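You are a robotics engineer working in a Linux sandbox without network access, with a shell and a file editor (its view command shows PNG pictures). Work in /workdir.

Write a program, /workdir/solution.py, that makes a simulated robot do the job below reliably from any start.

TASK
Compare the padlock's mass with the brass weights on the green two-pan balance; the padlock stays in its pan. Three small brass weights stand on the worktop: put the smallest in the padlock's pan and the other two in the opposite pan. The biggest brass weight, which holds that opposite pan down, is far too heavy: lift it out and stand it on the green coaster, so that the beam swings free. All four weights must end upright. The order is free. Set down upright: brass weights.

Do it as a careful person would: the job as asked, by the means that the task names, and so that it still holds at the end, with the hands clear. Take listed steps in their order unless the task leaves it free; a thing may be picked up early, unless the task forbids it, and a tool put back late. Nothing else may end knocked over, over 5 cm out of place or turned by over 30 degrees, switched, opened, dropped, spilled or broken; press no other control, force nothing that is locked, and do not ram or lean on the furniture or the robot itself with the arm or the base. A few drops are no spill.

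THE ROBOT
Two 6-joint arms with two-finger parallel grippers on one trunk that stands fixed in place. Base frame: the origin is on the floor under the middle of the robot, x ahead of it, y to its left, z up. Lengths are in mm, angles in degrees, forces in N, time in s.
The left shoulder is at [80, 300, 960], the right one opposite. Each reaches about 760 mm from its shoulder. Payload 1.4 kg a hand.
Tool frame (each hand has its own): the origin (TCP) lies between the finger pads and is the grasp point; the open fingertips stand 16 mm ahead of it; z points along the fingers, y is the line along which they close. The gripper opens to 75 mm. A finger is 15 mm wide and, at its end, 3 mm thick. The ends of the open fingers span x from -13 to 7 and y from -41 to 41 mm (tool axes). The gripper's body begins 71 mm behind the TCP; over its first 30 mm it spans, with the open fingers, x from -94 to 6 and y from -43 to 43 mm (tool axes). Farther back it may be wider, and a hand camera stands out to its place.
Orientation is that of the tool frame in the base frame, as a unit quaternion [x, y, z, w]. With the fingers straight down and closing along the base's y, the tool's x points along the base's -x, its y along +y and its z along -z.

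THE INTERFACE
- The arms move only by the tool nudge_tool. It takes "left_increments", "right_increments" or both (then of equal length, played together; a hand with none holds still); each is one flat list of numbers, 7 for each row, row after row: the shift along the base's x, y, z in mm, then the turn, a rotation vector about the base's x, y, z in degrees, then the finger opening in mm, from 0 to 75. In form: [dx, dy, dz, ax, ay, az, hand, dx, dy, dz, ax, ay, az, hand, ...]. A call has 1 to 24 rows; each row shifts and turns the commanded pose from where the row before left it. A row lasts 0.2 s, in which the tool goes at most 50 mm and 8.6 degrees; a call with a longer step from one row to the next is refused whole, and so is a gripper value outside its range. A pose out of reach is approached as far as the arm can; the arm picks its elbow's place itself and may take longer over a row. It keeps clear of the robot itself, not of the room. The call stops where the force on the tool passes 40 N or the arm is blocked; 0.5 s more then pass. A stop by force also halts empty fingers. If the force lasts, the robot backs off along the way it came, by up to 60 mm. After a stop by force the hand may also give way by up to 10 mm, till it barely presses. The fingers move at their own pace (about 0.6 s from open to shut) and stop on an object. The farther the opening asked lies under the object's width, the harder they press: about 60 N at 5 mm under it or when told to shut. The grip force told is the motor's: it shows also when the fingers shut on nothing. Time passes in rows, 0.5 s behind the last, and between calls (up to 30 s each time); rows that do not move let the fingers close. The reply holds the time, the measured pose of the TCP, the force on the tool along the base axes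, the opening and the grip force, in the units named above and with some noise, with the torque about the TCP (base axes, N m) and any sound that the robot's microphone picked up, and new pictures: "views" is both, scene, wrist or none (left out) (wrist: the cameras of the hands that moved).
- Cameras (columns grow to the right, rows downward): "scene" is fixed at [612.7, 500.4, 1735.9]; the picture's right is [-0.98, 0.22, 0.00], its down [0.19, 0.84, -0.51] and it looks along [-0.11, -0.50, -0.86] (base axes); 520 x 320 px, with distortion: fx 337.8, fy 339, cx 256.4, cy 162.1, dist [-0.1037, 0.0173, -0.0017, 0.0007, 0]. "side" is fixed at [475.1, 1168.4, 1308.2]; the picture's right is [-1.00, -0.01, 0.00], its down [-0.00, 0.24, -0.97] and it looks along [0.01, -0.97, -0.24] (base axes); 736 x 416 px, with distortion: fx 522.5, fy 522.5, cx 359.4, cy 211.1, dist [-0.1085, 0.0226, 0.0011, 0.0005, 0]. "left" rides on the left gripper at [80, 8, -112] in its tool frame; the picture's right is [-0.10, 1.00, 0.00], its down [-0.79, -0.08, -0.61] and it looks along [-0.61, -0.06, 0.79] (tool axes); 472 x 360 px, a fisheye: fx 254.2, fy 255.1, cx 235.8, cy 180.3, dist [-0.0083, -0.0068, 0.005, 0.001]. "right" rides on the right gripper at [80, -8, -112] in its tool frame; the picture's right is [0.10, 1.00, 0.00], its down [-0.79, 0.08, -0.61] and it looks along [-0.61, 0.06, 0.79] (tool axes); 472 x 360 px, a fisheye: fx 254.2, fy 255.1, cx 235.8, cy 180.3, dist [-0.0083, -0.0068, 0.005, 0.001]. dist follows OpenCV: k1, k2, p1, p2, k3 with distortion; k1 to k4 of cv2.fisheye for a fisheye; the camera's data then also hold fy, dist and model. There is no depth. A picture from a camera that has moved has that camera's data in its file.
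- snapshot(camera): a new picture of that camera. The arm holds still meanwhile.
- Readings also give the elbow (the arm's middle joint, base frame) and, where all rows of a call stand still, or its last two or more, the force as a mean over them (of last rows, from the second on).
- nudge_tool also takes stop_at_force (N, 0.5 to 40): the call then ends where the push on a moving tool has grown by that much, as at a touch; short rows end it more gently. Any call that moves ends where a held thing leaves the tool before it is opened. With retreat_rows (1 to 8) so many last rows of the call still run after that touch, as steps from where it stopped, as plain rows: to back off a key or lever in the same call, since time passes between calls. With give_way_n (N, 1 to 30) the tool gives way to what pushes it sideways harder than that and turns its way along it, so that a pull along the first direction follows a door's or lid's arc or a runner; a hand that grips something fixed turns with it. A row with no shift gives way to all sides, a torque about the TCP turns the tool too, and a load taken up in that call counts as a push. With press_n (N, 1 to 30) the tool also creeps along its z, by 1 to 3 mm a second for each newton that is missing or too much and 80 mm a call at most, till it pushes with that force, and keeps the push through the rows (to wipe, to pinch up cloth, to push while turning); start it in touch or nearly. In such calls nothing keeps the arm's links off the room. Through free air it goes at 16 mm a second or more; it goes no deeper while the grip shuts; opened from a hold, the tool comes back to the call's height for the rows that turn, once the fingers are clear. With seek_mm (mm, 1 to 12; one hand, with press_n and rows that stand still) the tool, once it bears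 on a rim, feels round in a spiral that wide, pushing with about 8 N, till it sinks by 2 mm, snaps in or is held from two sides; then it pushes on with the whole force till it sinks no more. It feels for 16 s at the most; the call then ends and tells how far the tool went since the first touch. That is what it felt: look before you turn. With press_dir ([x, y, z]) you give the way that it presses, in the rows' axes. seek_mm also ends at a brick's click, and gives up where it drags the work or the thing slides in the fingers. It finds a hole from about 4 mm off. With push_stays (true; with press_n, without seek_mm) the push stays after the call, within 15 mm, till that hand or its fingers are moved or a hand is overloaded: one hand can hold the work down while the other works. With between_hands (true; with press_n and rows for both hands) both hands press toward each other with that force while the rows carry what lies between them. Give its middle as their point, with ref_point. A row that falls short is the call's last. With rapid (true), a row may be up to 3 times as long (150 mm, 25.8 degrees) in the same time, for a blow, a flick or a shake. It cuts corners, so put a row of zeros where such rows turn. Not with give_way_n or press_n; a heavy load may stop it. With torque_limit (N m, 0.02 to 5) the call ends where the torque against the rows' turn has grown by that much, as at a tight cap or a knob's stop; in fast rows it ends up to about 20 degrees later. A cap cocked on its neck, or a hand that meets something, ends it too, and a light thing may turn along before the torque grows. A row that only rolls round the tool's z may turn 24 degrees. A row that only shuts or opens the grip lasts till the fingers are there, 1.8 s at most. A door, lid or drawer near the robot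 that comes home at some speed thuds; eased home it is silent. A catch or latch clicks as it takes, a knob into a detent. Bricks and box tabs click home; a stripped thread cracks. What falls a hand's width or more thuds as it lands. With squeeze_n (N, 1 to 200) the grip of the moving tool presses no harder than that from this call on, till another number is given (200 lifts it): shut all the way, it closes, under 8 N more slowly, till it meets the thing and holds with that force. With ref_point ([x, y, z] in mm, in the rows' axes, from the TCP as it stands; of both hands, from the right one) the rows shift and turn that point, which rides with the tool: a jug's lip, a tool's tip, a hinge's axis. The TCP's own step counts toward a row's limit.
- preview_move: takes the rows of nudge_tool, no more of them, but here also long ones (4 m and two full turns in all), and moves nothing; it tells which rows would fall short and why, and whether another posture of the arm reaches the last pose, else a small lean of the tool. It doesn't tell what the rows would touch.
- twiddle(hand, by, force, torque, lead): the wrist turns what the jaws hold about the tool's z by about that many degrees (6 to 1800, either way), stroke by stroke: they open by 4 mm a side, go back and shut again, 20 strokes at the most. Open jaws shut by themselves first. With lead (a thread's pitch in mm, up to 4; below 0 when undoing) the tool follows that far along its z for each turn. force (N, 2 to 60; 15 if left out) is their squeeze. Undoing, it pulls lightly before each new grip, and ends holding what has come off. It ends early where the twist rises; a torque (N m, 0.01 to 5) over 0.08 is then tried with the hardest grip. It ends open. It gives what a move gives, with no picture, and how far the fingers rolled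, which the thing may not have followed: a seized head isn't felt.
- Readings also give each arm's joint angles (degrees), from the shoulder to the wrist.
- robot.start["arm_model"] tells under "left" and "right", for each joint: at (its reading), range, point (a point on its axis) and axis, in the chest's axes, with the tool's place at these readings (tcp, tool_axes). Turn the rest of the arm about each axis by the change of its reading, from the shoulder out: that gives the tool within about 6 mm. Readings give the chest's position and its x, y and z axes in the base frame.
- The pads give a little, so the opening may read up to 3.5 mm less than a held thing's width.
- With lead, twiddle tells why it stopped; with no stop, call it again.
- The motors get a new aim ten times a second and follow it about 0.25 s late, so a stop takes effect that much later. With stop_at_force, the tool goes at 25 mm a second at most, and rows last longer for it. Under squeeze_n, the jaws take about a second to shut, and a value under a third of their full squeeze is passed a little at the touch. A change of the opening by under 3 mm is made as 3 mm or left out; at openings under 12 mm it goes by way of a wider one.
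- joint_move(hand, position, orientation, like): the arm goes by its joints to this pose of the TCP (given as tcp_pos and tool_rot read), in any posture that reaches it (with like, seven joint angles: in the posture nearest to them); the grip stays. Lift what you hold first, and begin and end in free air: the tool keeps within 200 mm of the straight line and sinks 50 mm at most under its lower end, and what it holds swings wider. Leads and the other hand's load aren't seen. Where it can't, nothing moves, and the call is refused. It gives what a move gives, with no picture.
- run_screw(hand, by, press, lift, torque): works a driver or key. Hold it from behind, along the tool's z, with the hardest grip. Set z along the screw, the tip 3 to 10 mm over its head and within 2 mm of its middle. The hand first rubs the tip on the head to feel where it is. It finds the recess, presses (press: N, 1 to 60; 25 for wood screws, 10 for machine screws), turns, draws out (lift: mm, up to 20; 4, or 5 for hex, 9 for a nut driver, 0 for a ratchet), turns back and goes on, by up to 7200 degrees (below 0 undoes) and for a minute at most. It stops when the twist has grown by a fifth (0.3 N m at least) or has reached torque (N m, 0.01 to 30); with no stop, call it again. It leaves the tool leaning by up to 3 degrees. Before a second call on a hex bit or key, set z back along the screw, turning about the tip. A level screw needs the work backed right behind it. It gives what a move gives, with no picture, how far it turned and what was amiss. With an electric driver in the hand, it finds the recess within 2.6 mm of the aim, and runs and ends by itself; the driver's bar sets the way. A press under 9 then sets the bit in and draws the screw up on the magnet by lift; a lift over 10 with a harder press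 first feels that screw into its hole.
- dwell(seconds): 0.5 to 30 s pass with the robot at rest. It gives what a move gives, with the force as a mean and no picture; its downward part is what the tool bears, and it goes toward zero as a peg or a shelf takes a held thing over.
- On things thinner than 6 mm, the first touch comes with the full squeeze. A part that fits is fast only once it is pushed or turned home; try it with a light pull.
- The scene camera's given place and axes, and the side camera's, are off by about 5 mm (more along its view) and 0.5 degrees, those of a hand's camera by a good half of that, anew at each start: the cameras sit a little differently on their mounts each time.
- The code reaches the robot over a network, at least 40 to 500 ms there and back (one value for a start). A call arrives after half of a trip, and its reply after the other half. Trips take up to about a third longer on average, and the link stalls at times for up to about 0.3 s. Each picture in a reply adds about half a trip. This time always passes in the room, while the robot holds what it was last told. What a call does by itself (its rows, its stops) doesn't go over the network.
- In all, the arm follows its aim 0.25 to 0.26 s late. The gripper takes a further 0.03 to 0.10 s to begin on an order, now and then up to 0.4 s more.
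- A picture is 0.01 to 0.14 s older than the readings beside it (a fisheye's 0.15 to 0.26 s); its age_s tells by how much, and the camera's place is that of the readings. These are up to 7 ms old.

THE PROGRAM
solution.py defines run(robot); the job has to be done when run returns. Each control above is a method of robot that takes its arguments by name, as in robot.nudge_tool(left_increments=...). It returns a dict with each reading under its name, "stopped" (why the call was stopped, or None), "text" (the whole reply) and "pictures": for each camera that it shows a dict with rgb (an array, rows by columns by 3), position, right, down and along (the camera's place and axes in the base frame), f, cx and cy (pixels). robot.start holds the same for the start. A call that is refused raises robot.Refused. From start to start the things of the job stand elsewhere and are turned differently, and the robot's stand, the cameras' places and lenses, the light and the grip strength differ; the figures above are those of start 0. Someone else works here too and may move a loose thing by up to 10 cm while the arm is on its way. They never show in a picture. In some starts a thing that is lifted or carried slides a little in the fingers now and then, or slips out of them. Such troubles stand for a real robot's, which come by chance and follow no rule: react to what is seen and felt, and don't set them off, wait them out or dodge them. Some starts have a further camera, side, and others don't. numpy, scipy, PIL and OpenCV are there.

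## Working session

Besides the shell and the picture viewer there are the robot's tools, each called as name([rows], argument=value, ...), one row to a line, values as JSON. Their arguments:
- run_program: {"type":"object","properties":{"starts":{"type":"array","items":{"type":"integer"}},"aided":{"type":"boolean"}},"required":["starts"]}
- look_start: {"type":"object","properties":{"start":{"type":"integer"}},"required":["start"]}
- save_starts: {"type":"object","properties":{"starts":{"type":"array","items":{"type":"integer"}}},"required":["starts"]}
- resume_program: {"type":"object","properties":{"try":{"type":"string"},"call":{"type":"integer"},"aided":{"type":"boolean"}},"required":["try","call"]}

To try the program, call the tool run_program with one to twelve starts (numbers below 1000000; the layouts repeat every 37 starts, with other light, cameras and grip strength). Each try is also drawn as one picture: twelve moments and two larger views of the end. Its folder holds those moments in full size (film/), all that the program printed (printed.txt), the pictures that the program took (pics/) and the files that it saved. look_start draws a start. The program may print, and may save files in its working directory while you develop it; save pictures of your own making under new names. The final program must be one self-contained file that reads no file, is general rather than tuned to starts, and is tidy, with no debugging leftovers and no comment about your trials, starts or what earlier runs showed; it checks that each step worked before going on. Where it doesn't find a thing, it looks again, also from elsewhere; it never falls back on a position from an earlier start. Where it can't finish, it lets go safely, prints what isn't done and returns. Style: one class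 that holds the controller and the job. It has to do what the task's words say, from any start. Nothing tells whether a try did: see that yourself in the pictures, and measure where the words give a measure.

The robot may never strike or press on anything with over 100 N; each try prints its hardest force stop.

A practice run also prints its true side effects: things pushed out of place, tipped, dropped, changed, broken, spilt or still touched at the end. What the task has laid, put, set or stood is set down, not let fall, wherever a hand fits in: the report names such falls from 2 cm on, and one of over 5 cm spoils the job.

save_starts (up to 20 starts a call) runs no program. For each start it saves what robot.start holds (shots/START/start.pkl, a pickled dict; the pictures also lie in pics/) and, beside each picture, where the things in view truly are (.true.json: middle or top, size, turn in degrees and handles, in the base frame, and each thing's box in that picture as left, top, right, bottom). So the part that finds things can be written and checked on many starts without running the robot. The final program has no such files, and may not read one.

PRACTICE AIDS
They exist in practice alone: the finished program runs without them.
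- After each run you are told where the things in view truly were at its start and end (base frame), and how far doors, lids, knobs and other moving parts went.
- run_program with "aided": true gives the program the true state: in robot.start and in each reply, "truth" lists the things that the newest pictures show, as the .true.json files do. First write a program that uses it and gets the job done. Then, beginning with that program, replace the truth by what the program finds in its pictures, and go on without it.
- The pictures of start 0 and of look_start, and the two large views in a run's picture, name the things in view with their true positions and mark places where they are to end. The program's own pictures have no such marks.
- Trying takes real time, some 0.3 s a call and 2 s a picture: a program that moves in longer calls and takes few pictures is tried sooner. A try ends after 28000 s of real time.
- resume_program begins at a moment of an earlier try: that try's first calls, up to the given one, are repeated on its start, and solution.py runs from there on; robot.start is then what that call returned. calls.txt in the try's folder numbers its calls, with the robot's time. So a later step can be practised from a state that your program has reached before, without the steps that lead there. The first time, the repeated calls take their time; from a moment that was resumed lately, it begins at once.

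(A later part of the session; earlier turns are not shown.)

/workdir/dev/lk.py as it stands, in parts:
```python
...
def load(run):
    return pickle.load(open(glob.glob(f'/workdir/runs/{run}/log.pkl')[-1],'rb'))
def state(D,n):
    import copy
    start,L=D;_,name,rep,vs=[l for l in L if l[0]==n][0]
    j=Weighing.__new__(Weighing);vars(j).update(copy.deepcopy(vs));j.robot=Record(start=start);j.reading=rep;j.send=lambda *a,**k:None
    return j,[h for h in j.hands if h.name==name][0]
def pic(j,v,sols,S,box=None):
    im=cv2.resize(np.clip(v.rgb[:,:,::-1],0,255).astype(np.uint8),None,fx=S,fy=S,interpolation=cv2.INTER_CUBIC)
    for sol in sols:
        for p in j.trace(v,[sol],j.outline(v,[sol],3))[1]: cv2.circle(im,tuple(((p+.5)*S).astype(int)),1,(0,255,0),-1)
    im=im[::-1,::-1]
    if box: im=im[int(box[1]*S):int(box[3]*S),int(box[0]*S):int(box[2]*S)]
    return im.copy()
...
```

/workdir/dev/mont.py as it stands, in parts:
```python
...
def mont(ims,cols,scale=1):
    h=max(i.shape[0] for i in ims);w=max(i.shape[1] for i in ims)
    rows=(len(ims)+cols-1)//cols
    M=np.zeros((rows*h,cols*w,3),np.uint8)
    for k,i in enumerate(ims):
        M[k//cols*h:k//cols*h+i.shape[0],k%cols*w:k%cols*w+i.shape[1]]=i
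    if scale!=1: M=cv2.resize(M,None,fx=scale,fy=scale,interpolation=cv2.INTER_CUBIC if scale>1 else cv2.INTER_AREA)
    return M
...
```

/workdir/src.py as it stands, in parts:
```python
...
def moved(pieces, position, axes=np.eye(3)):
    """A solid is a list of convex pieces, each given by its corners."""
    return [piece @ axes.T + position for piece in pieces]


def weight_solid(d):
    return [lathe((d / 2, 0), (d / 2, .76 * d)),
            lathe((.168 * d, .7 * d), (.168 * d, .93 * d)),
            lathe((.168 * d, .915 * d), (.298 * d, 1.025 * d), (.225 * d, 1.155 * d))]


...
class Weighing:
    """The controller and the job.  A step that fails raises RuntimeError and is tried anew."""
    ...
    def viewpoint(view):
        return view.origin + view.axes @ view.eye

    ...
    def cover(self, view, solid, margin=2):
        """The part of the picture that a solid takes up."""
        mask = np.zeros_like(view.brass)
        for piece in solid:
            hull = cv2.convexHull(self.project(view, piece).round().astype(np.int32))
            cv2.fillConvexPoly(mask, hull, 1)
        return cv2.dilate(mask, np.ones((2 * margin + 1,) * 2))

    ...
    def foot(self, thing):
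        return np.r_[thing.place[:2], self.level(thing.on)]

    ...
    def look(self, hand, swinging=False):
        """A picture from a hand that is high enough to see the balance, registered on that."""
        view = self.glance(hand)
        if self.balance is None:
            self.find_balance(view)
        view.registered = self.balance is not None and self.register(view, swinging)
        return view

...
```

```bash
cd /workdir; sed -n 700,1100p src.py
```

```text
            camera = envelope.camera @ axes.T + tcp
            room = min(room, np.maximum(camera[:, 2] - WORKTOP, FRONT_EDGE - 10 - camera[:, 0]).min() - 4)
        return room

    @staticmethod
    def grip_pose(weight, foot, stance, height=0.):
        """The pose whose fingertips' lowest corner lies low on a weight, or height up the ramp."""
        axes, ahead = tool_axes(stance.tilt, stance.azimuth), heading(stance.azimuth)
        corner = foot + (2.5 + .3 * (weight.size - 15)) * UP + .25 * (weight.size - 13) * ahead
        return corner - axes @ [5.5, 0, 15.7] + height * (UP - stance.slope * ahead), axes

    def stances(self, hand, weight, foot, tilts, gap, rise=0.):
        """For each tilt, the best way to hold a weight at foot, with its merit: mainly the room."""
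        obstacles, best = self.obstacles(weight), {}
        empty = self.envelope(hand, weight.size + gap)
        radial = np.degrees(np.arctan2(*(foot - self.shoulder(hand))[1::-1]))
        for tilt in tilts:
            tcp, axes = self.grip_pose(weight, foot, Record(tilt=tilt, azimuth=radial, slope=0))
            if not self.reaches(hand, tcp + rise * UP, axes):
                continue
            body = moved(weight_solid(weight.size)[:1], (foot + 6 * UP - tcp) @ axes, axes.T)
            loaded, to_beat = self.envelope(hand, weight.size, body), -10
            for aside, slope in product((0, -12, 12, -25, 25, -40, 40), (.5, 1.2)):
                stance = Record(tilt=tilt, azimuth=radial + aside, slope=slope)
                cost = abs(aside) / 15 + slope / 2
                if 12 - cost <= to_beat:
                    continue
                ramp = [self.grip_pose(weight, foot, stance, height) for height in (0, 10, 22, 38, 58, 80)]
                room = self.clearance(empty, obstacles, ramp, to_beat + cost)
                if room - cost <= to_beat:
                    continue
                stance.merit = min(room, 12, self.clearance(loaded, obstacles, ramp[1:4])) - cost
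                extremes = [ramp[-1][0], ramp[0][0] + rise * UP, ramp[3][0] + rise * UP]
                if stance.merit > to_beat and all(self.reaches(hand, point, ramp[0][1]) for point in extremes):
                    best[tilt], to_beat = stance, stance.merit
        return best

    def spots(self, weight, support):
        """Places to stand a weight on a support, each with a cost."""
        if support == "coaster":
            return [(0, np.r_[self.coaster, self.level(support)])]
        if support == "worktop":
            places = grid([FRONT_EDGE + 50, FRONT_EDGE + 80], range(-125, 126, 25), [WORKTOP])
            others = [w.place for w in self.weights if w.on == "worktop"] + [self.coaster + [0, -30]]
            crowding = [max(0, 110 - np.linalg.norm(others - place[:2], axis=1).min()) for place in places]
            costs = np.array(crowding) / 10 + abs(places[:, 1]) / 100
            return [(costs[k], places[k]) for k in np.argsort(costs)[:3]]
        radius = min(27, PAN_FLOOR - 8 - weight.size / 2)
        leave_room = sum(w.goal == support for w in self.undone()) > 1
        bearings = (75, 285, 100, 260) if leave_room else (180, 215, 145, 250, 110, 290, 70)
        facing = -15 * PANS[support]
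        return [(k / 4, self.pan(support) + radius * heading(facing + bearing * PANS[support]))
                for k, bearing in enumerate(bearings)]

    def plan_grip(self, hand, weight, tilts):
        return self.stances(hand, weight, self.foot(weight), tilts, GRIP_GAP, self.rise(weight))

    def plan_setting(self, hand, weight, support, tilts):
        """For each tilt, the best stance and spot at which a hand can stand a weight on a support."""
        best = {}
        for cost, foot in self.spots(weight, support):
            open_tilts = [tilt for tilt in tilts if tilt not in best or best[tilt].merit < 9 - cost]
            for tilt, stance in self.stances(hand, weight, foot, open_tilts, RELEASE_GAP).items():
                stance.merit, stance.place, stance.on = stance.merit - cost, foot[:2], support
                if tilt not in best or stance.merit > best[tilt].merit:
                    best[tilt] = stance
        return best

    def plan(self, weight):
        """The hand, grip and support for a weight's next trip, by way of the worktop if need be."""
        tilts, options = range(40, 81, 4), []
        for hand in self.hands:
            grips = self.plan_grip(hand, weight, tilts)
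            for support, detour in ((weight.goal, 0), ("worktop", 7)):
                if not grips or any(option[0] > 10 - detour for option in options):
                    continue
                if support == "worktop" and hand.side * self.goal_side(weight) > 0:
                    continue
                settings = self.plan_setting(hand, weight, support, tilts)
                for grip, setting in product(grips.values(), settings.values()):
                    lean = abs(setting.tilt - grip.tilt)
                    if lean <= 12:
                        merit = min(grip.merit, setting.merit) + (grip.merit + setting.merit - 24) / 5
                        blind = max(0, grip.tilt - 56) / 4 * (weight.on not in PANS)
                        options.append((merit - detour - blind - lean / 8 - grip.tilt / 100, hand, grip, support))
        if not options:
            raise RuntimeError(f"neither hand reaches the {weight.grams} g weight and its place")
        return max(options, key=lambda option: option[0])[1:]

    def goal_side(self, weight):
        return PANS.get(weight.goal) or np.sign(self.coaster[1])

    def rise(self, weight):
        """How far a weight has to go straight up; a pan follows it to its upper stop."""
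        follows = PAN_LEVEL + PAN_TRAVEL - self.level(weight.on) if weight.on in PANS else 0
        return 6 + follows

    def travel(self, hand, tcp, axes):
        """Go to a pose, drawing back from the balance on the way where that is needed."""
        start = self.pose(hand)
        height = max(start[0][2], tcp[2])
        backs = []
        for point, frame in (start, (tcp, axes)):
            ahead = unit((point - self.shoulder(hand)) * [1, 1, 0])
            point = point - ahead * max(0, point[0] - FRONT_EDGE - 20) / ahead[0]
            backs.append((np.r_[point[:2], height], frame))
        envelope = self.envelope(hand, max(hand.opening, self.reading[hand.name + "_width"]), self.load(hand))
        obstacles, best = self.obstacles(), None
        for stops in ([], backs[:1], backs[1:], backs):
            route = [start, *stops, (tcp, axes)]
            poses = [(a + share * (b - a), turn(share * turn_vector(b_axes @ a_axes.T)) @ a_axes)
                     for (a, a_axes), (b, b_axes) in zip(route, route[1:]) for share in np.linspace(.1, 1, 10)]
            room = min(self.clearance(envelope, obstacles, poses), 25) - 2 * len(stops)
            if (best is None or room > best[0]) and all(self.reaches(hand, *pose) for pose in poses[4:-1:5]):
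                best = room, route
        if best is None:
            raise RuntimeError(f"the {hand.name} hand has no way to its next pose")
        for pose in best[1][1:]:
            self.move(hand, *pose, speed=20 if hand.held else 30)

    # ------------------------------------------------------------------ the job

    def park(self, hand):
        if not hand.parked:
            self.travel(hand, np.array([370., 350 * hand.side, 1050]), tool_axes(35, 8 * hand.side))
            hand.parked = True

    def take_turn(self, hand):
        for other in self.hands:
            if other is not hand:
                self.park(other)

    def missing(self, weights):
        """What is still to be found in order to move these weights."""
        names = [name for name in ("balance", "coaster", "padlock") if getattr(self, name) is None]
        return names + [f"{weight.grams} g weight" for weight in weights if weight.on is None]

    def survey(self, weight):
        """Look over the worktop with both hands, and from further places while something is missing."""
        for lookouts in LOOKOUTS:
            for hand in self.hands:
                self.take_turn(hand)
                for x, y, z, tilt, azimuth in lookouts:
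                    self.travel(hand, np.array([x, y * hand.side, z], float), tool_axes(tilt, azimuth * hand.side))
                    view = self.look(hand, swinging=tilt > 40)
                    if view.registered:
                        self.scan_worktop(view)
                        if tilt > 40:
                            self.scan_pan(view, hand.name + " pan")
                wanted = self.weights if lookouts is LOOKOUTS[0] and hand is self.hands[0] else [weight]
                if not self.missing(wanted) and all(h.registered for h in self.hands):
                    return
        raise RuntimeError("not found: " + ", ".join(self.missing([weight]) or ["the balance from both hands"]))

    def scan_pan(self, view, name):
        """Seek in a pan what is missing: at first, the big weight if it is down, else the padlock."""
        if self.padlock is None and self.level(name) > PAN_LEVEL:
            self.find_padlock(view, name)
        for weight in self.weights:
            if weight.on is None and (weight.goal or weight.grams == 500 and self.level(name) < PAN_LEVEL):
                self.find_in_pan(view, weight, name)

    def sight(self, hand, weight, high):
        """Look at the weight to be picked up; if it is gone from its place, see where it went."""
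        view, noted = self.look(hand) if high else self.glance(hand), weight.place
        if high and view.registered and weight.on not in PANS:
            self.scan_worktop(view)
        if weight.on and np.linalg.norm(weight.place - noted) < 20 and self.track(view, weight) is not False:
            return
        if weight.on in PANS:
            found = self.find_in_pan(view, weight, weight.on)
        else:
            found = weight.on and np.linalg.norm(weight.place - noted) >= 20
        if not found:
            weight.on = None
        raise RuntimeError(f"the {weight.grams} g weight is not where it was")

    def pick(self, hand, weight, stance):
        self.take_turn(hand)
        self.set_fingers(hand, weight.size + GRIP_GAP)
        self.travel(hand, *self.grip_pose(weight, self.foot(weight), stance, RAMP[0]))
        self.sight(hand, weight, high=True)
        stance = self.plan_grip(hand, weight, [stance.tilt]).get(stance.tilt, stance)
        hand.way_out = stance
        for height in RAMP[1:-1]:
            self.move(hand, *self.grip_pose(weight, self.foot(weight), stance, height), speed=15)
            self.sight(hand, weight, high=False)
        self.move(hand, *self.grip_pose(weight, self.foot(weight), stance, 2), speed=8)
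        for _ in range(4):
            self.sight(hand, weight, high=False)
            target = self.grip_pose(weight, self.foot(weight), stance)[0]
            error = (self.pose(hand)[0] - target) @ turn(np.radians(stance.azimuth) * UP)
            if np.linalg.norm(error / [2.5, 2, 1.6]) < weight.size ** .5 / 4:
                break
            self.trim(hand, target, 1.2)
        foot, rise = self.foot(weight), self.rise(weight)
        self.set_fingers(hand, 0)
        if not -4.2 < self.reading[hand.name + "_width"] - weight.size < 1.5:
            weight.on = None
            self.set_fingers(hand, weight.size + GRIP_GAP)
            raise RuntimeError(f"the fingers didn't close on the {weight.grams} g weight")
        tcp, axes = self.pose(hand)
        hand.hold = (foot - tcp) @ axes * [1, 0, 1], axes.T
        hand.held, weight.on = weight, "hand"
        self.move(hand, tcp + (rise + 4) * UP, axes, speed=5)
        self.withdraw(hand, RAMP[1])

    def withdraw(self, hand, height):
        """Back out along the ramp on which the hand came in."""
        tcp, axes = self.pose(hand)
        stance, hand.way_out = hand.way_out, None
        self.move(hand, tcp + height * (UP - stance.slope * heading(stance.azimuth)), axes, speed=12)

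    def setting_pose(self, hand, stance, height):
        """The pose that brings the held weight's lowest point to its spot, or height up the ramp."""
        axes, (foot, _) = tool_axes(stance.tilt, stance.azimuth), hand.hold
        lowest = (np.vstack(self.load(hand)) @ axes[2]).min()
        tcp = np.r_[stance.place - (axes @ foot)[:2], self.level(stance.on) - lowest]
        return tcp + height * (UP - stance.slope * heading(stance.azimuth)), axes

    def choose_setting(self, hand, support):
        """The stance that sets the held weight down most safely and nearly upright."""
        up = hand.hold[1][:, 2]
        upright = np.degrees(np.arctan2(-up[0], -up[2]))
        settings = self.plan_setting(hand, hand.held, support, upright + np.array([0, 4, -4, 8, -8, 12, 16, 20]))
        if not settings:
            raise RuntimeError(f"the {hand.name} hand can't set the weight on the {support}")
        return max(settings.values(), key=lambda s: s.merit - abs(s.tilt - upright) / 6)

    def put(self, hand, support):
        weight = hand.held
        self.measure_hold(self.look(hand, True) if self.pose(hand)[0][2] > PAN_LEVEL else self.glance(hand))
        stance = self.choose_setting(hand, support)
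        for _ in range(4):
            self.travel(hand, *self.setting_pose(hand, stance, RAMP[0]))
            view, noted = self.look(hand, swinging=support in PANS), stance.place
            self.measure_hold(view)
            if view.registered:
                self.scan_worktop(view)
            stance = self.choose_setting(hand, support)
            if np.linalg.norm(stance.place - noted) < 20 and (view.registered or support not in PANS):
                break
        else:
            raise RuntimeError(f"no clear sight of the {support}")
        hand.way_out = stance
        self.move(hand, *self.setting_pose(hand, stance, RAMP[1]), speed=15)
        self.measure_hold(self.look(hand) if support in PANS else self.glance(hand))
        target, axes = self.setting_pose(hand, stance, 0)
        self.move(hand, target + 11 * UP, axes, speed=10)
        self.trim(hand, target + 10 * UP, 2.5)
        self.lower(hand, target, axes, support)
        tcp, axes = self.pose(hand)
        weight.on, weight.place = support, (tcp + axes @ hand.hold[0])[:2]
        hand.held, hand.burden = None, 0.
        self.set_fingers(hand, weight.size + RELEASE_GAP)
        self.move(hand, self.pose(hand)[0] + 10 * UP, axes, speed=6)
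        self.withdraw(hand, RAMP[1])
        if self.track(self.look(hand, True) if support in PANS else self.glance(hand), weight) is False:
            weight.on = None
            raise RuntimeError(f"the {weight.grams} g weight doesn't stand where it was put")

    def lower(self, hand, target, axes, support):
        """Ease the held weight down until a firm support stops it, or a raised pan gives a little."""
        yields = support in PANS and self.level(support) > PAN_LEVEL - PAN_TRAVEL + 5
        self.glide(hand, target + UP, axes, speed=4)
        if not yields:
            self.glide(hand, *self.pose(hand), speed=4, bearing=False)
        behind = 0.
        for _ in range(10):
            height = self.pose(hand)[0][2]
            if behind > 5 or height < target[2] - (2 if yields else 12):
                return
            self.send(hand, [np.r_[-1.5 * UP, 0, 0, 0]] * 2 + [np.zeros(6)])
            behind = max(0, behind + 3 - 1.3 * (height - self.pose(hand)[0][2]))

    def recover(self):
        """Bring the hands clear after a failed step, standing a held weight on the worktop first."""
        for hand in self.hands:
            if hand.way_out:
                self.withdraw(hand, 70)
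            if hand.held:
                self.put(hand, "worktop")

    def prepare(self):
        for hand in self.hands:
            tcp, _ = self.pose(hand)
            self.move(hand, np.r_[tcp[:2], WORKTOP + 75], tool_axes(15, 0))
        for name in ("scene", "side"):
            if self.balance is None and name in self.robot.start["pictures"]:
                self.find_balance(self.new_view(self.robot.start["pictures"][name]))

    def undone(self):
        return [weight for weight in self.weights if weight.goal is None or weight.on != weight.goal]

    def carry(self, weight):
        """Take a weight to its place, or as far toward it as one hand can."""
        self.recover()
        if self.missing([weight]):
            self.survey(weight)
        opposite, = set(PANS) - {self.padlock.on}
        for each in self.weights:
            each.goal = {500: "coaster", 20: self.padlock.on}.get(each.grams, opposite)
        if weight.on != weight.goal:
            hand, grip, support = self.plan(weight)
            self.pick(hand, weight, grip)
            self.put(hand, support)

    def attempt(self, step, *arguments):
        try:
            step(*arguments)
        except (RuntimeError, self.robot.Refused) as trouble:
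            print(f"Trouble: {trouble}.")
            return False
        return True

    def run(self):
        self.attempt(self.prepare)
        while any(weight.failures < 6 for weight in self.undone()):
            weight = min(self.undone(), key=lambda w: w.failures // 3)
            weight.failures += not self.attempt(self.carry, weight)
        self.attempt(self.recover)
        for hand in self.hands:
            self.attempt(self.park, hand)
        for weight in self.undone():
            print(f"Not done: the {weight.grams} g weight is not in its place.")


def run(robot):
    Weighing(robot).run()
```

```bash
cd /workdir; cat dev/lk.py; cat dev/hook.py; cat dev/build.sh; cat dev/sub.py; cat dev/lg.sh; cat dev/tr.sh; ls runs | tail -30
```

```text
"""lk.py RUN cols scale crop call... : montage of looks with the noted models drawn"""
import sys,glob,pickle,numpy as np,cv2
sys.path.insert(0,'/workdir');sys.path.insert(0,'/workdir/dev');from src import *;from mont import mont
np.set_printoptions(precision=1,suppress=True,linewidth=170)
def load(run):
    return pickle.load(open(glob.glob(f'/workdir/runs/{run}/log.pkl')[-1],'rb'))
def state(D,n):
    import copy
    start,L=D;_,name,rep,vs=[l for l in L if l[0]==n][0]
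    j=Weighing.__new__(Weighing);vars(j).update(copy.deepcopy(vs));j.robot=Record(start=start);j.reading=rep;j.send=lambda *a,**k:None
    return j,[h for h in j.hands if h.name==name][0]
def pic(j,v,sols,S,box=None):
    im=cv2.resize(np.clip(v.rgb[:,:,::-1],0,255).astype(np.uint8),None,fx=S,fy=S,interpolation=cv2.INTER_CUBIC)
    for sol in sols:
        for p in j.trace(v,[sol],j.outline(v,[sol],3))[1]: cv2.circle(im,tuple(((p+.5)*S).astype(int)),1,(0,255,0),-1)
    im=im[::-1,::-1]
    if box: im=im[int(box[1]*S):int(box[3]*S),int(box[0]*S):int(box[2]*S)]
    return im.copy()
if __name__=='__main__':
    D=load(sys.argv[1]);S=float(sys.argv[3]);box=eval(sys.argv[4]);ims=[]
    for n in map(int,sys.argv[5:]):
        j,h=state(D,n);v=j.look(h,False)
        sols=j.balance_solids(j.balance)+[moved(weight_solid(w.size),j.foot(w)) for w in j.weights if w.on not in(None,'hand')]
        if h.held: sols.append(moved(j.load(h),v.origin,v.axes))
        im=pic(j,v,sols,S,box);cv2.putText(im,str(n),(5,18),0,.6,(0,255,255),1);ims.append(im)
    cv2.imwrite('/workdir/dev/m.png',mont(ims,int(sys.argv[2])))


# ---- dev hook
import pickle, copy, sys, time, traceback
def run(robot):
    np.set_printoptions(precision=1, suppress=True, linewidth=200)
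    out = open('log.txt', 'w'); looks = []; sends = []; depth = [0]; goods = []
    def log(*a): out.write(' ' * depth[0] + ' '.join(str(x) for x in a).replace('  ', ' ').replace('[ ', '[') + '\n'); out.flush()
    def tr(s):
        T = {}
        for q in s.reading.get('truth', []) or []:
            if 'size' in q and 'weight' in q['name']: T[q['name'].split()[0]] = (*q['centre'][:2], q['foot_top_z'][0], q['tilt'])
        return ' '.join(f"{k}:{','.join(str(int(x)) for x in v)}" for k, v in T.items())
    def wrap(name, after=None, before=None):
        f = getattr(Weighing, name)
        def g(s, *a, **k):
            if before: log(name, before(s, *a, **k)); depth[0] += 1
            n = len(goods)
            try: r = f(s, *a, **k)
            except Exception as e:
                if before: log('!!', name, repr(e))
                raise
            finally:
                if before: depth[0] -= 1
            if after: log(name, after(s, r, goods[n:], *a, **k))
            return r
        setattr(Weighing, name, g)
    f0 = Weighing.fit
    def fit(s, *a, **k):
        r = f0(s, *a, **k); goods.append(round(float(r.good), 2)); return r
    Weighing.fit = fit
    s0 = Weighing.send; N = [0]
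    def send(s, hand, steps, **o):
        N[0] += 1
        try: s0(s, hand, steps, **o)
        finally:
            r = s.reading; sends.append((N[0], hand.name, np.array(steps), {k: v for k, v in r.items() if k not in ('pictures', 'truth')}, hand.held and hand.held.grams, hand.burden, hand.lag.copy(), sys._getframe(1).f_code.co_name))
            if o.get('views'): looks.append((N[0], hand.name, r, copy.deepcopy({k: v for k, v in vars(s).items() if k not in ('robot', 'reading')})))
            else: log(f"#{N[0]} {r['t']:.0f}s", sys._getframe(1).f_code.co_name, hand.name[0], len(steps), s.pose(hand)[0], 'w', r[hand.name + '_width'], 'f', np.array(r[hand.name + '_force']).round(), r['stopped'] or '', r['text'].partition('sound')[2][:60])
    Weighing.send = send
    st = lambda x: x and f"t{x.tilt:.0f} az{x.azimuth:.0f} sl{x.slope} m{x.merit:.1f}"
    W = lambda s: ' '.join(f"{w.grams}:{w.on}{w.place if w.on else ''}" for w in s.weights)
    wrap('glance', lambda s, r, g, h: f"#{N[0]} {h.name[0]} T {tr(s)}")
    wrap('look', lambda s, r, g, h, *a, **k: f"#{N[0]} {h.name[0]} {r.registered} {max(g or [0])}/{len(g)} sh{h.shift} sk{np.degrees(turn_vector(h.skew))} sw{s.balance[3] if s.balance is not None else 0:.1f}")
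    wrap('scan_worktop', lambda s, r, g, v: f"{g} {W(s)} c{s.coaster}")
    wrap('track', lambda s, r, g, v, w: f"{r} {g} {w.grams} {w.place} shz{v.hand.shift[2]:.1f}")
    wrap('find_in_pan', lambda s, r, g, v, w, n: f"{r} {g} {w.grams} {w.place}")
    wrap('measure_hold', lambda s, r, g, v: f"{g} {v.hand.hold[0]} up{np.degrees(np.arctan2(-v.hand.hold[1][0,2],-v.hand.hold[1][2,2])):.1f}")
    wrap('plan', lambda s, r, g, w: f"{w.grams} {r[0].name} {st(r[1])} {r[2]} bal{s.balance}")
    wrap('choose_setting', lambda s, r, g, *a: f"{st(r)} {r.place}")
    wrap('pick', None, lambda s, h, w, x: f"{h.name} {w.grams}")
    wrap('put', None, lambda s, h, x: f"{h.name} {x}")
    wrap('lower', None, lambda s, h, t, *a: f"{t}")
    wrap('survey', None, lambda s, w: w.grams)
    wrap('trim', None, lambda s, h, t, *a: f"{t}")
    wrap('move', None, lambda s, h, t, *a, **k: f"{t}")
    try: Weighing(robot).run()
    except Exception: log(traceback.format_exc()); raise
    finally: pickle.dump((robot.start, looks), open('log.pkl', 'wb')); pickle.dump((robot.start['arm_model'], robot.start['chest position'], sends), open('sends.pkl', 'wb'))
cd /workdir; cat src.py dev/hook.py > solution.py; python -m py_compile solution.py
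def sub(*pairs,fn='/workdir/src.py'):
    s=open(fn).read()
    for a,b in zip(pairs[::2],pairs[1::2]):
        assert s.count(a)==1,(s.count(a),a)
        s=s.replace(a,b)
    open(fn,'w').write(s)
def method(name,text,fn='/workdir/src.py'):
    import re
    s=open(fn).read()
    m=re.search(r'(    @staticmethod\n)?    def '+name+r'\(.*?\n(?=\n    (def|@static|# ---)|\n\ndef )',s,re.S)
    open(fn,'w').write(s[:m.start()]+text.strip('\n')+'\n'+s[m.end():])
# lg.sh RUN : condensed log
grep -v '^ *move \|^ *trim \|set_fingers\|scan_work' /workdir/runs/$1/log.txt | sed 's/ T .*//; s/ f \[.*//; s/^ *//' 
# tr.sh RUN [n] : context of each trouble
grep -v '^ *move \|^ *trim ' /workdir/runs/$1/log.txt | sed 's/^ *//; s/; the commanded.*//; s/RuntimeError//' | grep -B${2:-7} '^!! \(pick\|put\|survey\)' | cut -c1-${3:-175}
003_start0
004_start1
005_start11
005_start17
005_start2
005_start24
005_start3
005_start8
006_start11
006_start3
007_start2
008_start2
009_start41
009_start42
009_start43
009_start44
009_start46
009_start47
010_start42
011_start42
012_start42
013_start41
014_start42
015_start44
016_start42
017_start46
018_start44
```

```bash
cd /workdir; python - <<'E'
import sys; sys.path.insert(0,'dev')
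from lk import *
ims=[]
for run,n in (('009_start42',148),('009_start47',76),('009_start46',183)):
    D=load(run); j,h=state(D,n); v=j.look(h,True)
    sols=[moved(weight_solid(w.size),j.foot(w)) for w in j.weights if w.on not in(None,'hand')]
    im=pic(j,v,[],2); ims.append(im); im=pic(j,v,sols,2); ims.append(im)
cv2.imwrite('dev/m.png',mont(ims,2))
E
grep -n 'track\|find_in_pan' runs/009_start4[2467]/log.txt | sed 's/  */ /g' | grep -i 'false\|find_in' | cut -c1-150
```

```text
runs/009_start42/log.txt:25: find_in_pan True [0.75] 500 [699.2 -89.7]
runs/009_start42/log.txt:221: track False [0.07] 20 [513.2 126.5] shz21.6
runs/009_start42/log.txt:305: track False [0.38] 20 [658.3 114.7] shz17.6
runs/009_start42/log.txt:313: find_in_pan False [0.36] 20 [658.3 114.7]
runs/009_start42/log.txt:326: find_in_pan False [0.31] 20 [658.3 114.7]
runs/009_start42/log.txt:466: find_in_pan False [0.46] 20 [658.3 114.7]
runs/009_start42/log.txt:479: find_in_pan False [0.51] 20 [658.3 114.7]
runs/009_start42/log.txt:496: find_in_pan True [0.58] 20 [657.9 114.1]
runs/009_start44/log.txt:25: find_in_pan True [0.6] 500 [705.6 -103. ]
runs/009_start44/log.txt:307: track False [0.38] 50 [661.7 -108.4] shz4.0
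runs/009_start44/log.txt:317: find_in_pan False [0.44] 50 [661.7 -108.4]
runs/009_start44/log.txt:330: find_in_pan False [0.51] 50 [661.7 -108.4]
runs/009_start44/log.txt:343: find_in_pan False [0.44] 50 [661.7 -108.4]
runs/009_start44/log.txt:356: find_in_pan False [0.53] 50 [661.7 -108.4]
runs/009_start44/log.txt:369: find_in_pan False [0.52] 50 [661.7 -108.4]
runs/009_start44/log.txt:381: find_in_pan False [0.38] 50 [661.7 -108.4]
runs/009_start44/log.txt:396: find_in_pan False [0.42] 50 [661.7 -108.4]
runs/009_start44/log.txt:408: find_in_pan False [0.47] 50 [661.7 -108.4]
runs/009_start44/log.txt:421: find_in_pan False [0.43] 50 [661.7 -108.4]
runs/009_start44/log.txt:434: find_in_pan False [0.54] 50 [661.7 -108.4]
runs/009_start44/log.txt:447: find_in_pan False [0.43] 50 [661.7 -108.4]
runs/009_start44/log.txt:459: find_in_pan False [0.38] 50 [661.7 -108.4]
runs/009_start44/log.txt:474: find_in_pan False [0.52] 50 [661.7 -108.4]
runs/009_start44/log.txt:486: find_in_pan True [0.61] 50 [665.3 -109.3]
runs/009_start46/log.txt:25: find_in_pan False [0.5] 500 None
runs/009_start46/log.txt:50: find_in_pan True [0.6] 500 [695.6 -97.1]
runs/009_start46/log.txt:389: track False [0.42] 50 [653.2 -102.7] shz-11.5
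runs/009_start46/log.txt:399: find_in_pan False [0.35] 50 [653.2 -102.7]
runs/009_start46/log.txt:412: find_in_pan True [0.73] 50 [655.1 -103.7]
runs/009_start47/log.txt:25: find_in_pan True [0.68] 500 [695.8 -160. ]
runs/009_start47/log.txt:159: track False [0.38] 20 [653.5 43.5] shz11.4
runs/009_start47/log.txt:167: find_in_pan True [0.6] 20 [700. 34.5]
runs/009_start47/log.txt:187: track False [0.1] 100 [582.9 -94.2] shz-1.5
```

View /workdir/dev/m.png

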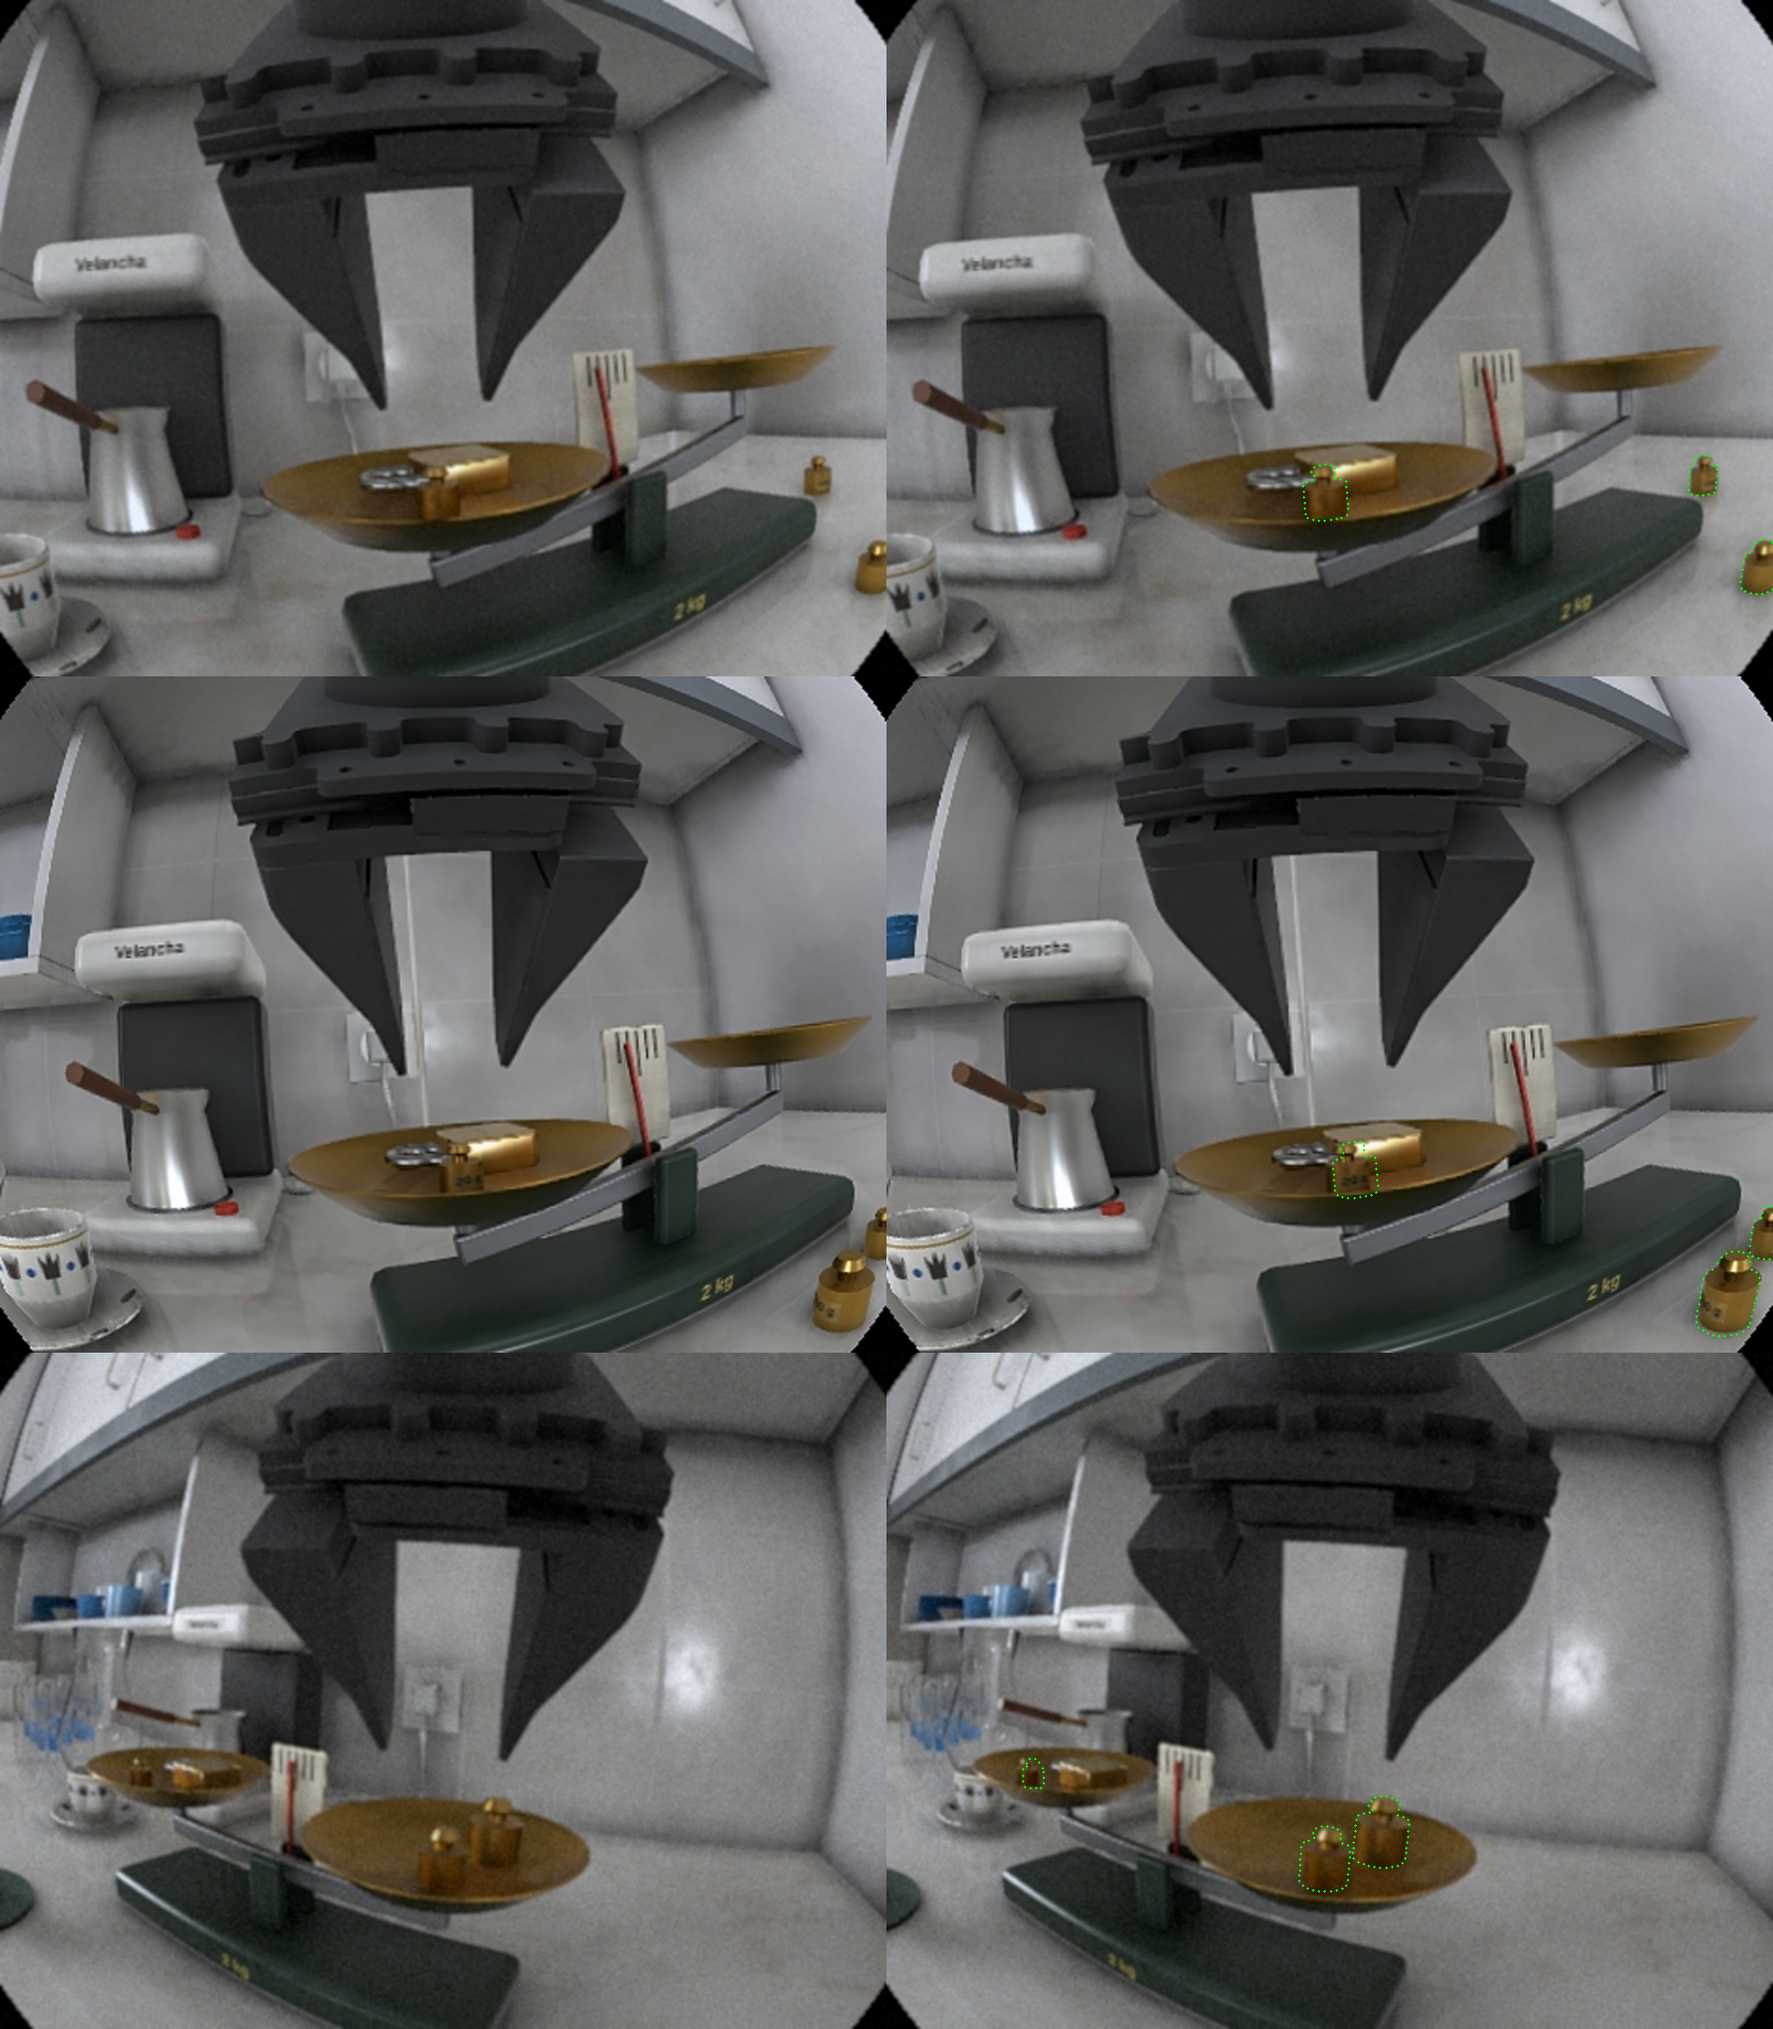

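```bash
cd /workdir; cat > dev/pan1.py <<'E'
import sys; sys.path.insert(0,'/workdir/dev')
from lk import *
import re,os
def truth(rep):
    T={}
    for q in rep.get('truth',[]) or []:
        if 'size' in q and 'weight' in q['name']: T[q['name'].split()[0]]=np.array([*q['centre'][:2],q['foot_top_z'][0],q['tilt']])
    return T
if __name__=='__main__':
  data=[]
  for run in sorted(glob.glob('/workdir/runs/009_*')):
    run=os.path.basename(run);D=load(run);txt=open(f'/workdir/runs/{run}/log.txt').read().split('\n')
    last=None
    for l in txt:
        m=re.match(r' *look #(\d+) . True',l)
        if m: last=int(m.group(1))
        m=re.match(r' *glance #(\d+)',l)
        if m: last=None
        if last and re.match(r' *(track|find_in_pan)',l):
            j,h=state(D,last);v=j.look(h,True);T=truth(j.reading)
            nm=h.name+' pan'
            inp={k:t for k,t in T.items() if np.linalg.norm(t[:2]-j.pan(nm)[:2])<60 and t[2]>960}
            if np.linalg.norm(j.viewpoint(v)-j.pan(nm))<330:
                j.send=None;j.reading={k:x for k,x in j.reading.items() if k!='pictures'};j.robot=None
                data.append((run,last,l.split()[0],vars(j),v,nm,inp))
            last=None
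  print(len(data),[(d[0][-2:],d[1],list(d[6])) for d in data])
  pickle.dump(data,open('/workdir/dev/pan.pkl','wb'))
E
time python dev/pan1.py
```

```text
46 [('41', 15, ['500']), ('41', 45, []), ('41', 72, ['20']), ('41', 76, []), ('41', 107, ['100']), ('41', 135, ['100', '50']), ('42', 15, ['500']), ('42', 61, []), ('42', 115, []), ('42', 148, ['20']), ('42', 161, []), ('42', 188, ['100']), ('42', 192, ['100']), ('42', 213, ['100', '50']), ('43', 15, ['500']), ('43', 51, []), ('43', 61, []), ('43', 87, ['20']), ('43', 120, ['100']), ('43', 124, ['100']), ('43', 153, ['100', '50']), ('44', 15, ['500']), ('44', 49, []), ('44', 78, ['20']), ('44', 83, []), ('44', 117, ['100']), ('44', 121, ['100']), ('44', 148, ['100', '50']), ('44', 161, ['20']), ('44', 191, ['20']), ('46', 20, ['500']), ('46', 25, ['500']), ('46', 57, []), ('46', 87, []), ('46', 126, ['20']), ('46', 130, []), ('46', 154, ['100']), ('46', 183, ['100', '50']), ('47', 15, ['500']), ('47', 47, []), ('47', 76, ['20']), ('47', 84, []), ('47', 96, []), ('47', 122, ['100']), ('47', 127, ['100']), ('47', 157, ['100', '50'])]
real	0m27.021s
user	0m26.609s
sys	0m0.860s
```

```bash
cd /workdir; cat > dev/pan2.py <<'E'
import sys; sys.path.insert(0,'/workdir/dev')
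from lk import *
data=[d for d in pickle.load(open('/workdir/dev/pan.pkl','rb')) if d[6]]
def mk(d):
    j=Weighing.__new__(Weighing);vars(j).update(d[3]);return j
def odd(j,v,name):
    inside=j.cover(v,[PAN_RIM+j.pan(name)],0)>0
    core=cv2.erode(inside.astype(np.uint8),np.ones((5,5)))>0
    ys,xs=np.nonzero(inside)
    x=(xs-xs.mean())/xs.std();y=(ys-ys.mean())/ys.std()
    A=np.array([x**a*y**b for a in range(4) for b in range(4-a)]).T
    L=np.log(cv2.GaussianBlur(v.rgb,(0,0),.9)[ys,xs]+25)
    w=(core*v.free)[ys,xs];w0=w.copy()
    for k in range(8):
        c=np.linalg.lstsq(A*w[:,None],L*w[:,None],rcond=None)[0];r=np.linalg.norm(L-A@c,axis=1);s=np.median(r[w0>0])
        w=w0/(1+(r/s)**2)
    out=v.brass.copy();out[ys,xs]=np.clip((r/s-1.3)/2,0,1)
    return out,s,(xs.min()-8,xs.max()+8,ys.min()-8,ys.max()+25)
if __name__=='__main__':
    ims=[]
    for d in data:
        j=mk(d);v=d[4];o,s,(x0,x1,y0,y1)=odd(j,v,d[5])
        a=np.clip(v.rgb[:,:,::-1]*1.3,0,255).astype(np.uint8)[max(0,y0):y1,max(0,x0):x1][::-1,::-1];b=np.dstack([(o*255).astype(np.uint8)]*3)[max(0,y0):y1,max(0,x0):x1][::-1,::-1]
        im=np.vstack([a,b]);k=min(290/im.shape[1],330/im.shape[0]);im=cv2.resize(im,None,fx=k,fy=k);c=np.zeros((330,290,3),np.uint8);c[:im.shape[0],:im.shape[1]]=im
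        cv2.putText(c,f"{d[0][-2:]}#{d[1]} {s:.3f}",(3,12),0,.45,(0,255,255),1);ims.append(c)
    cv2.imwrite('/workdir/dev/m.png',mont(ims,7))
E
time python dev/pan2.py
```

```text
real	0m0.914s
user	0m1.526s
sys	0m0.104s
```

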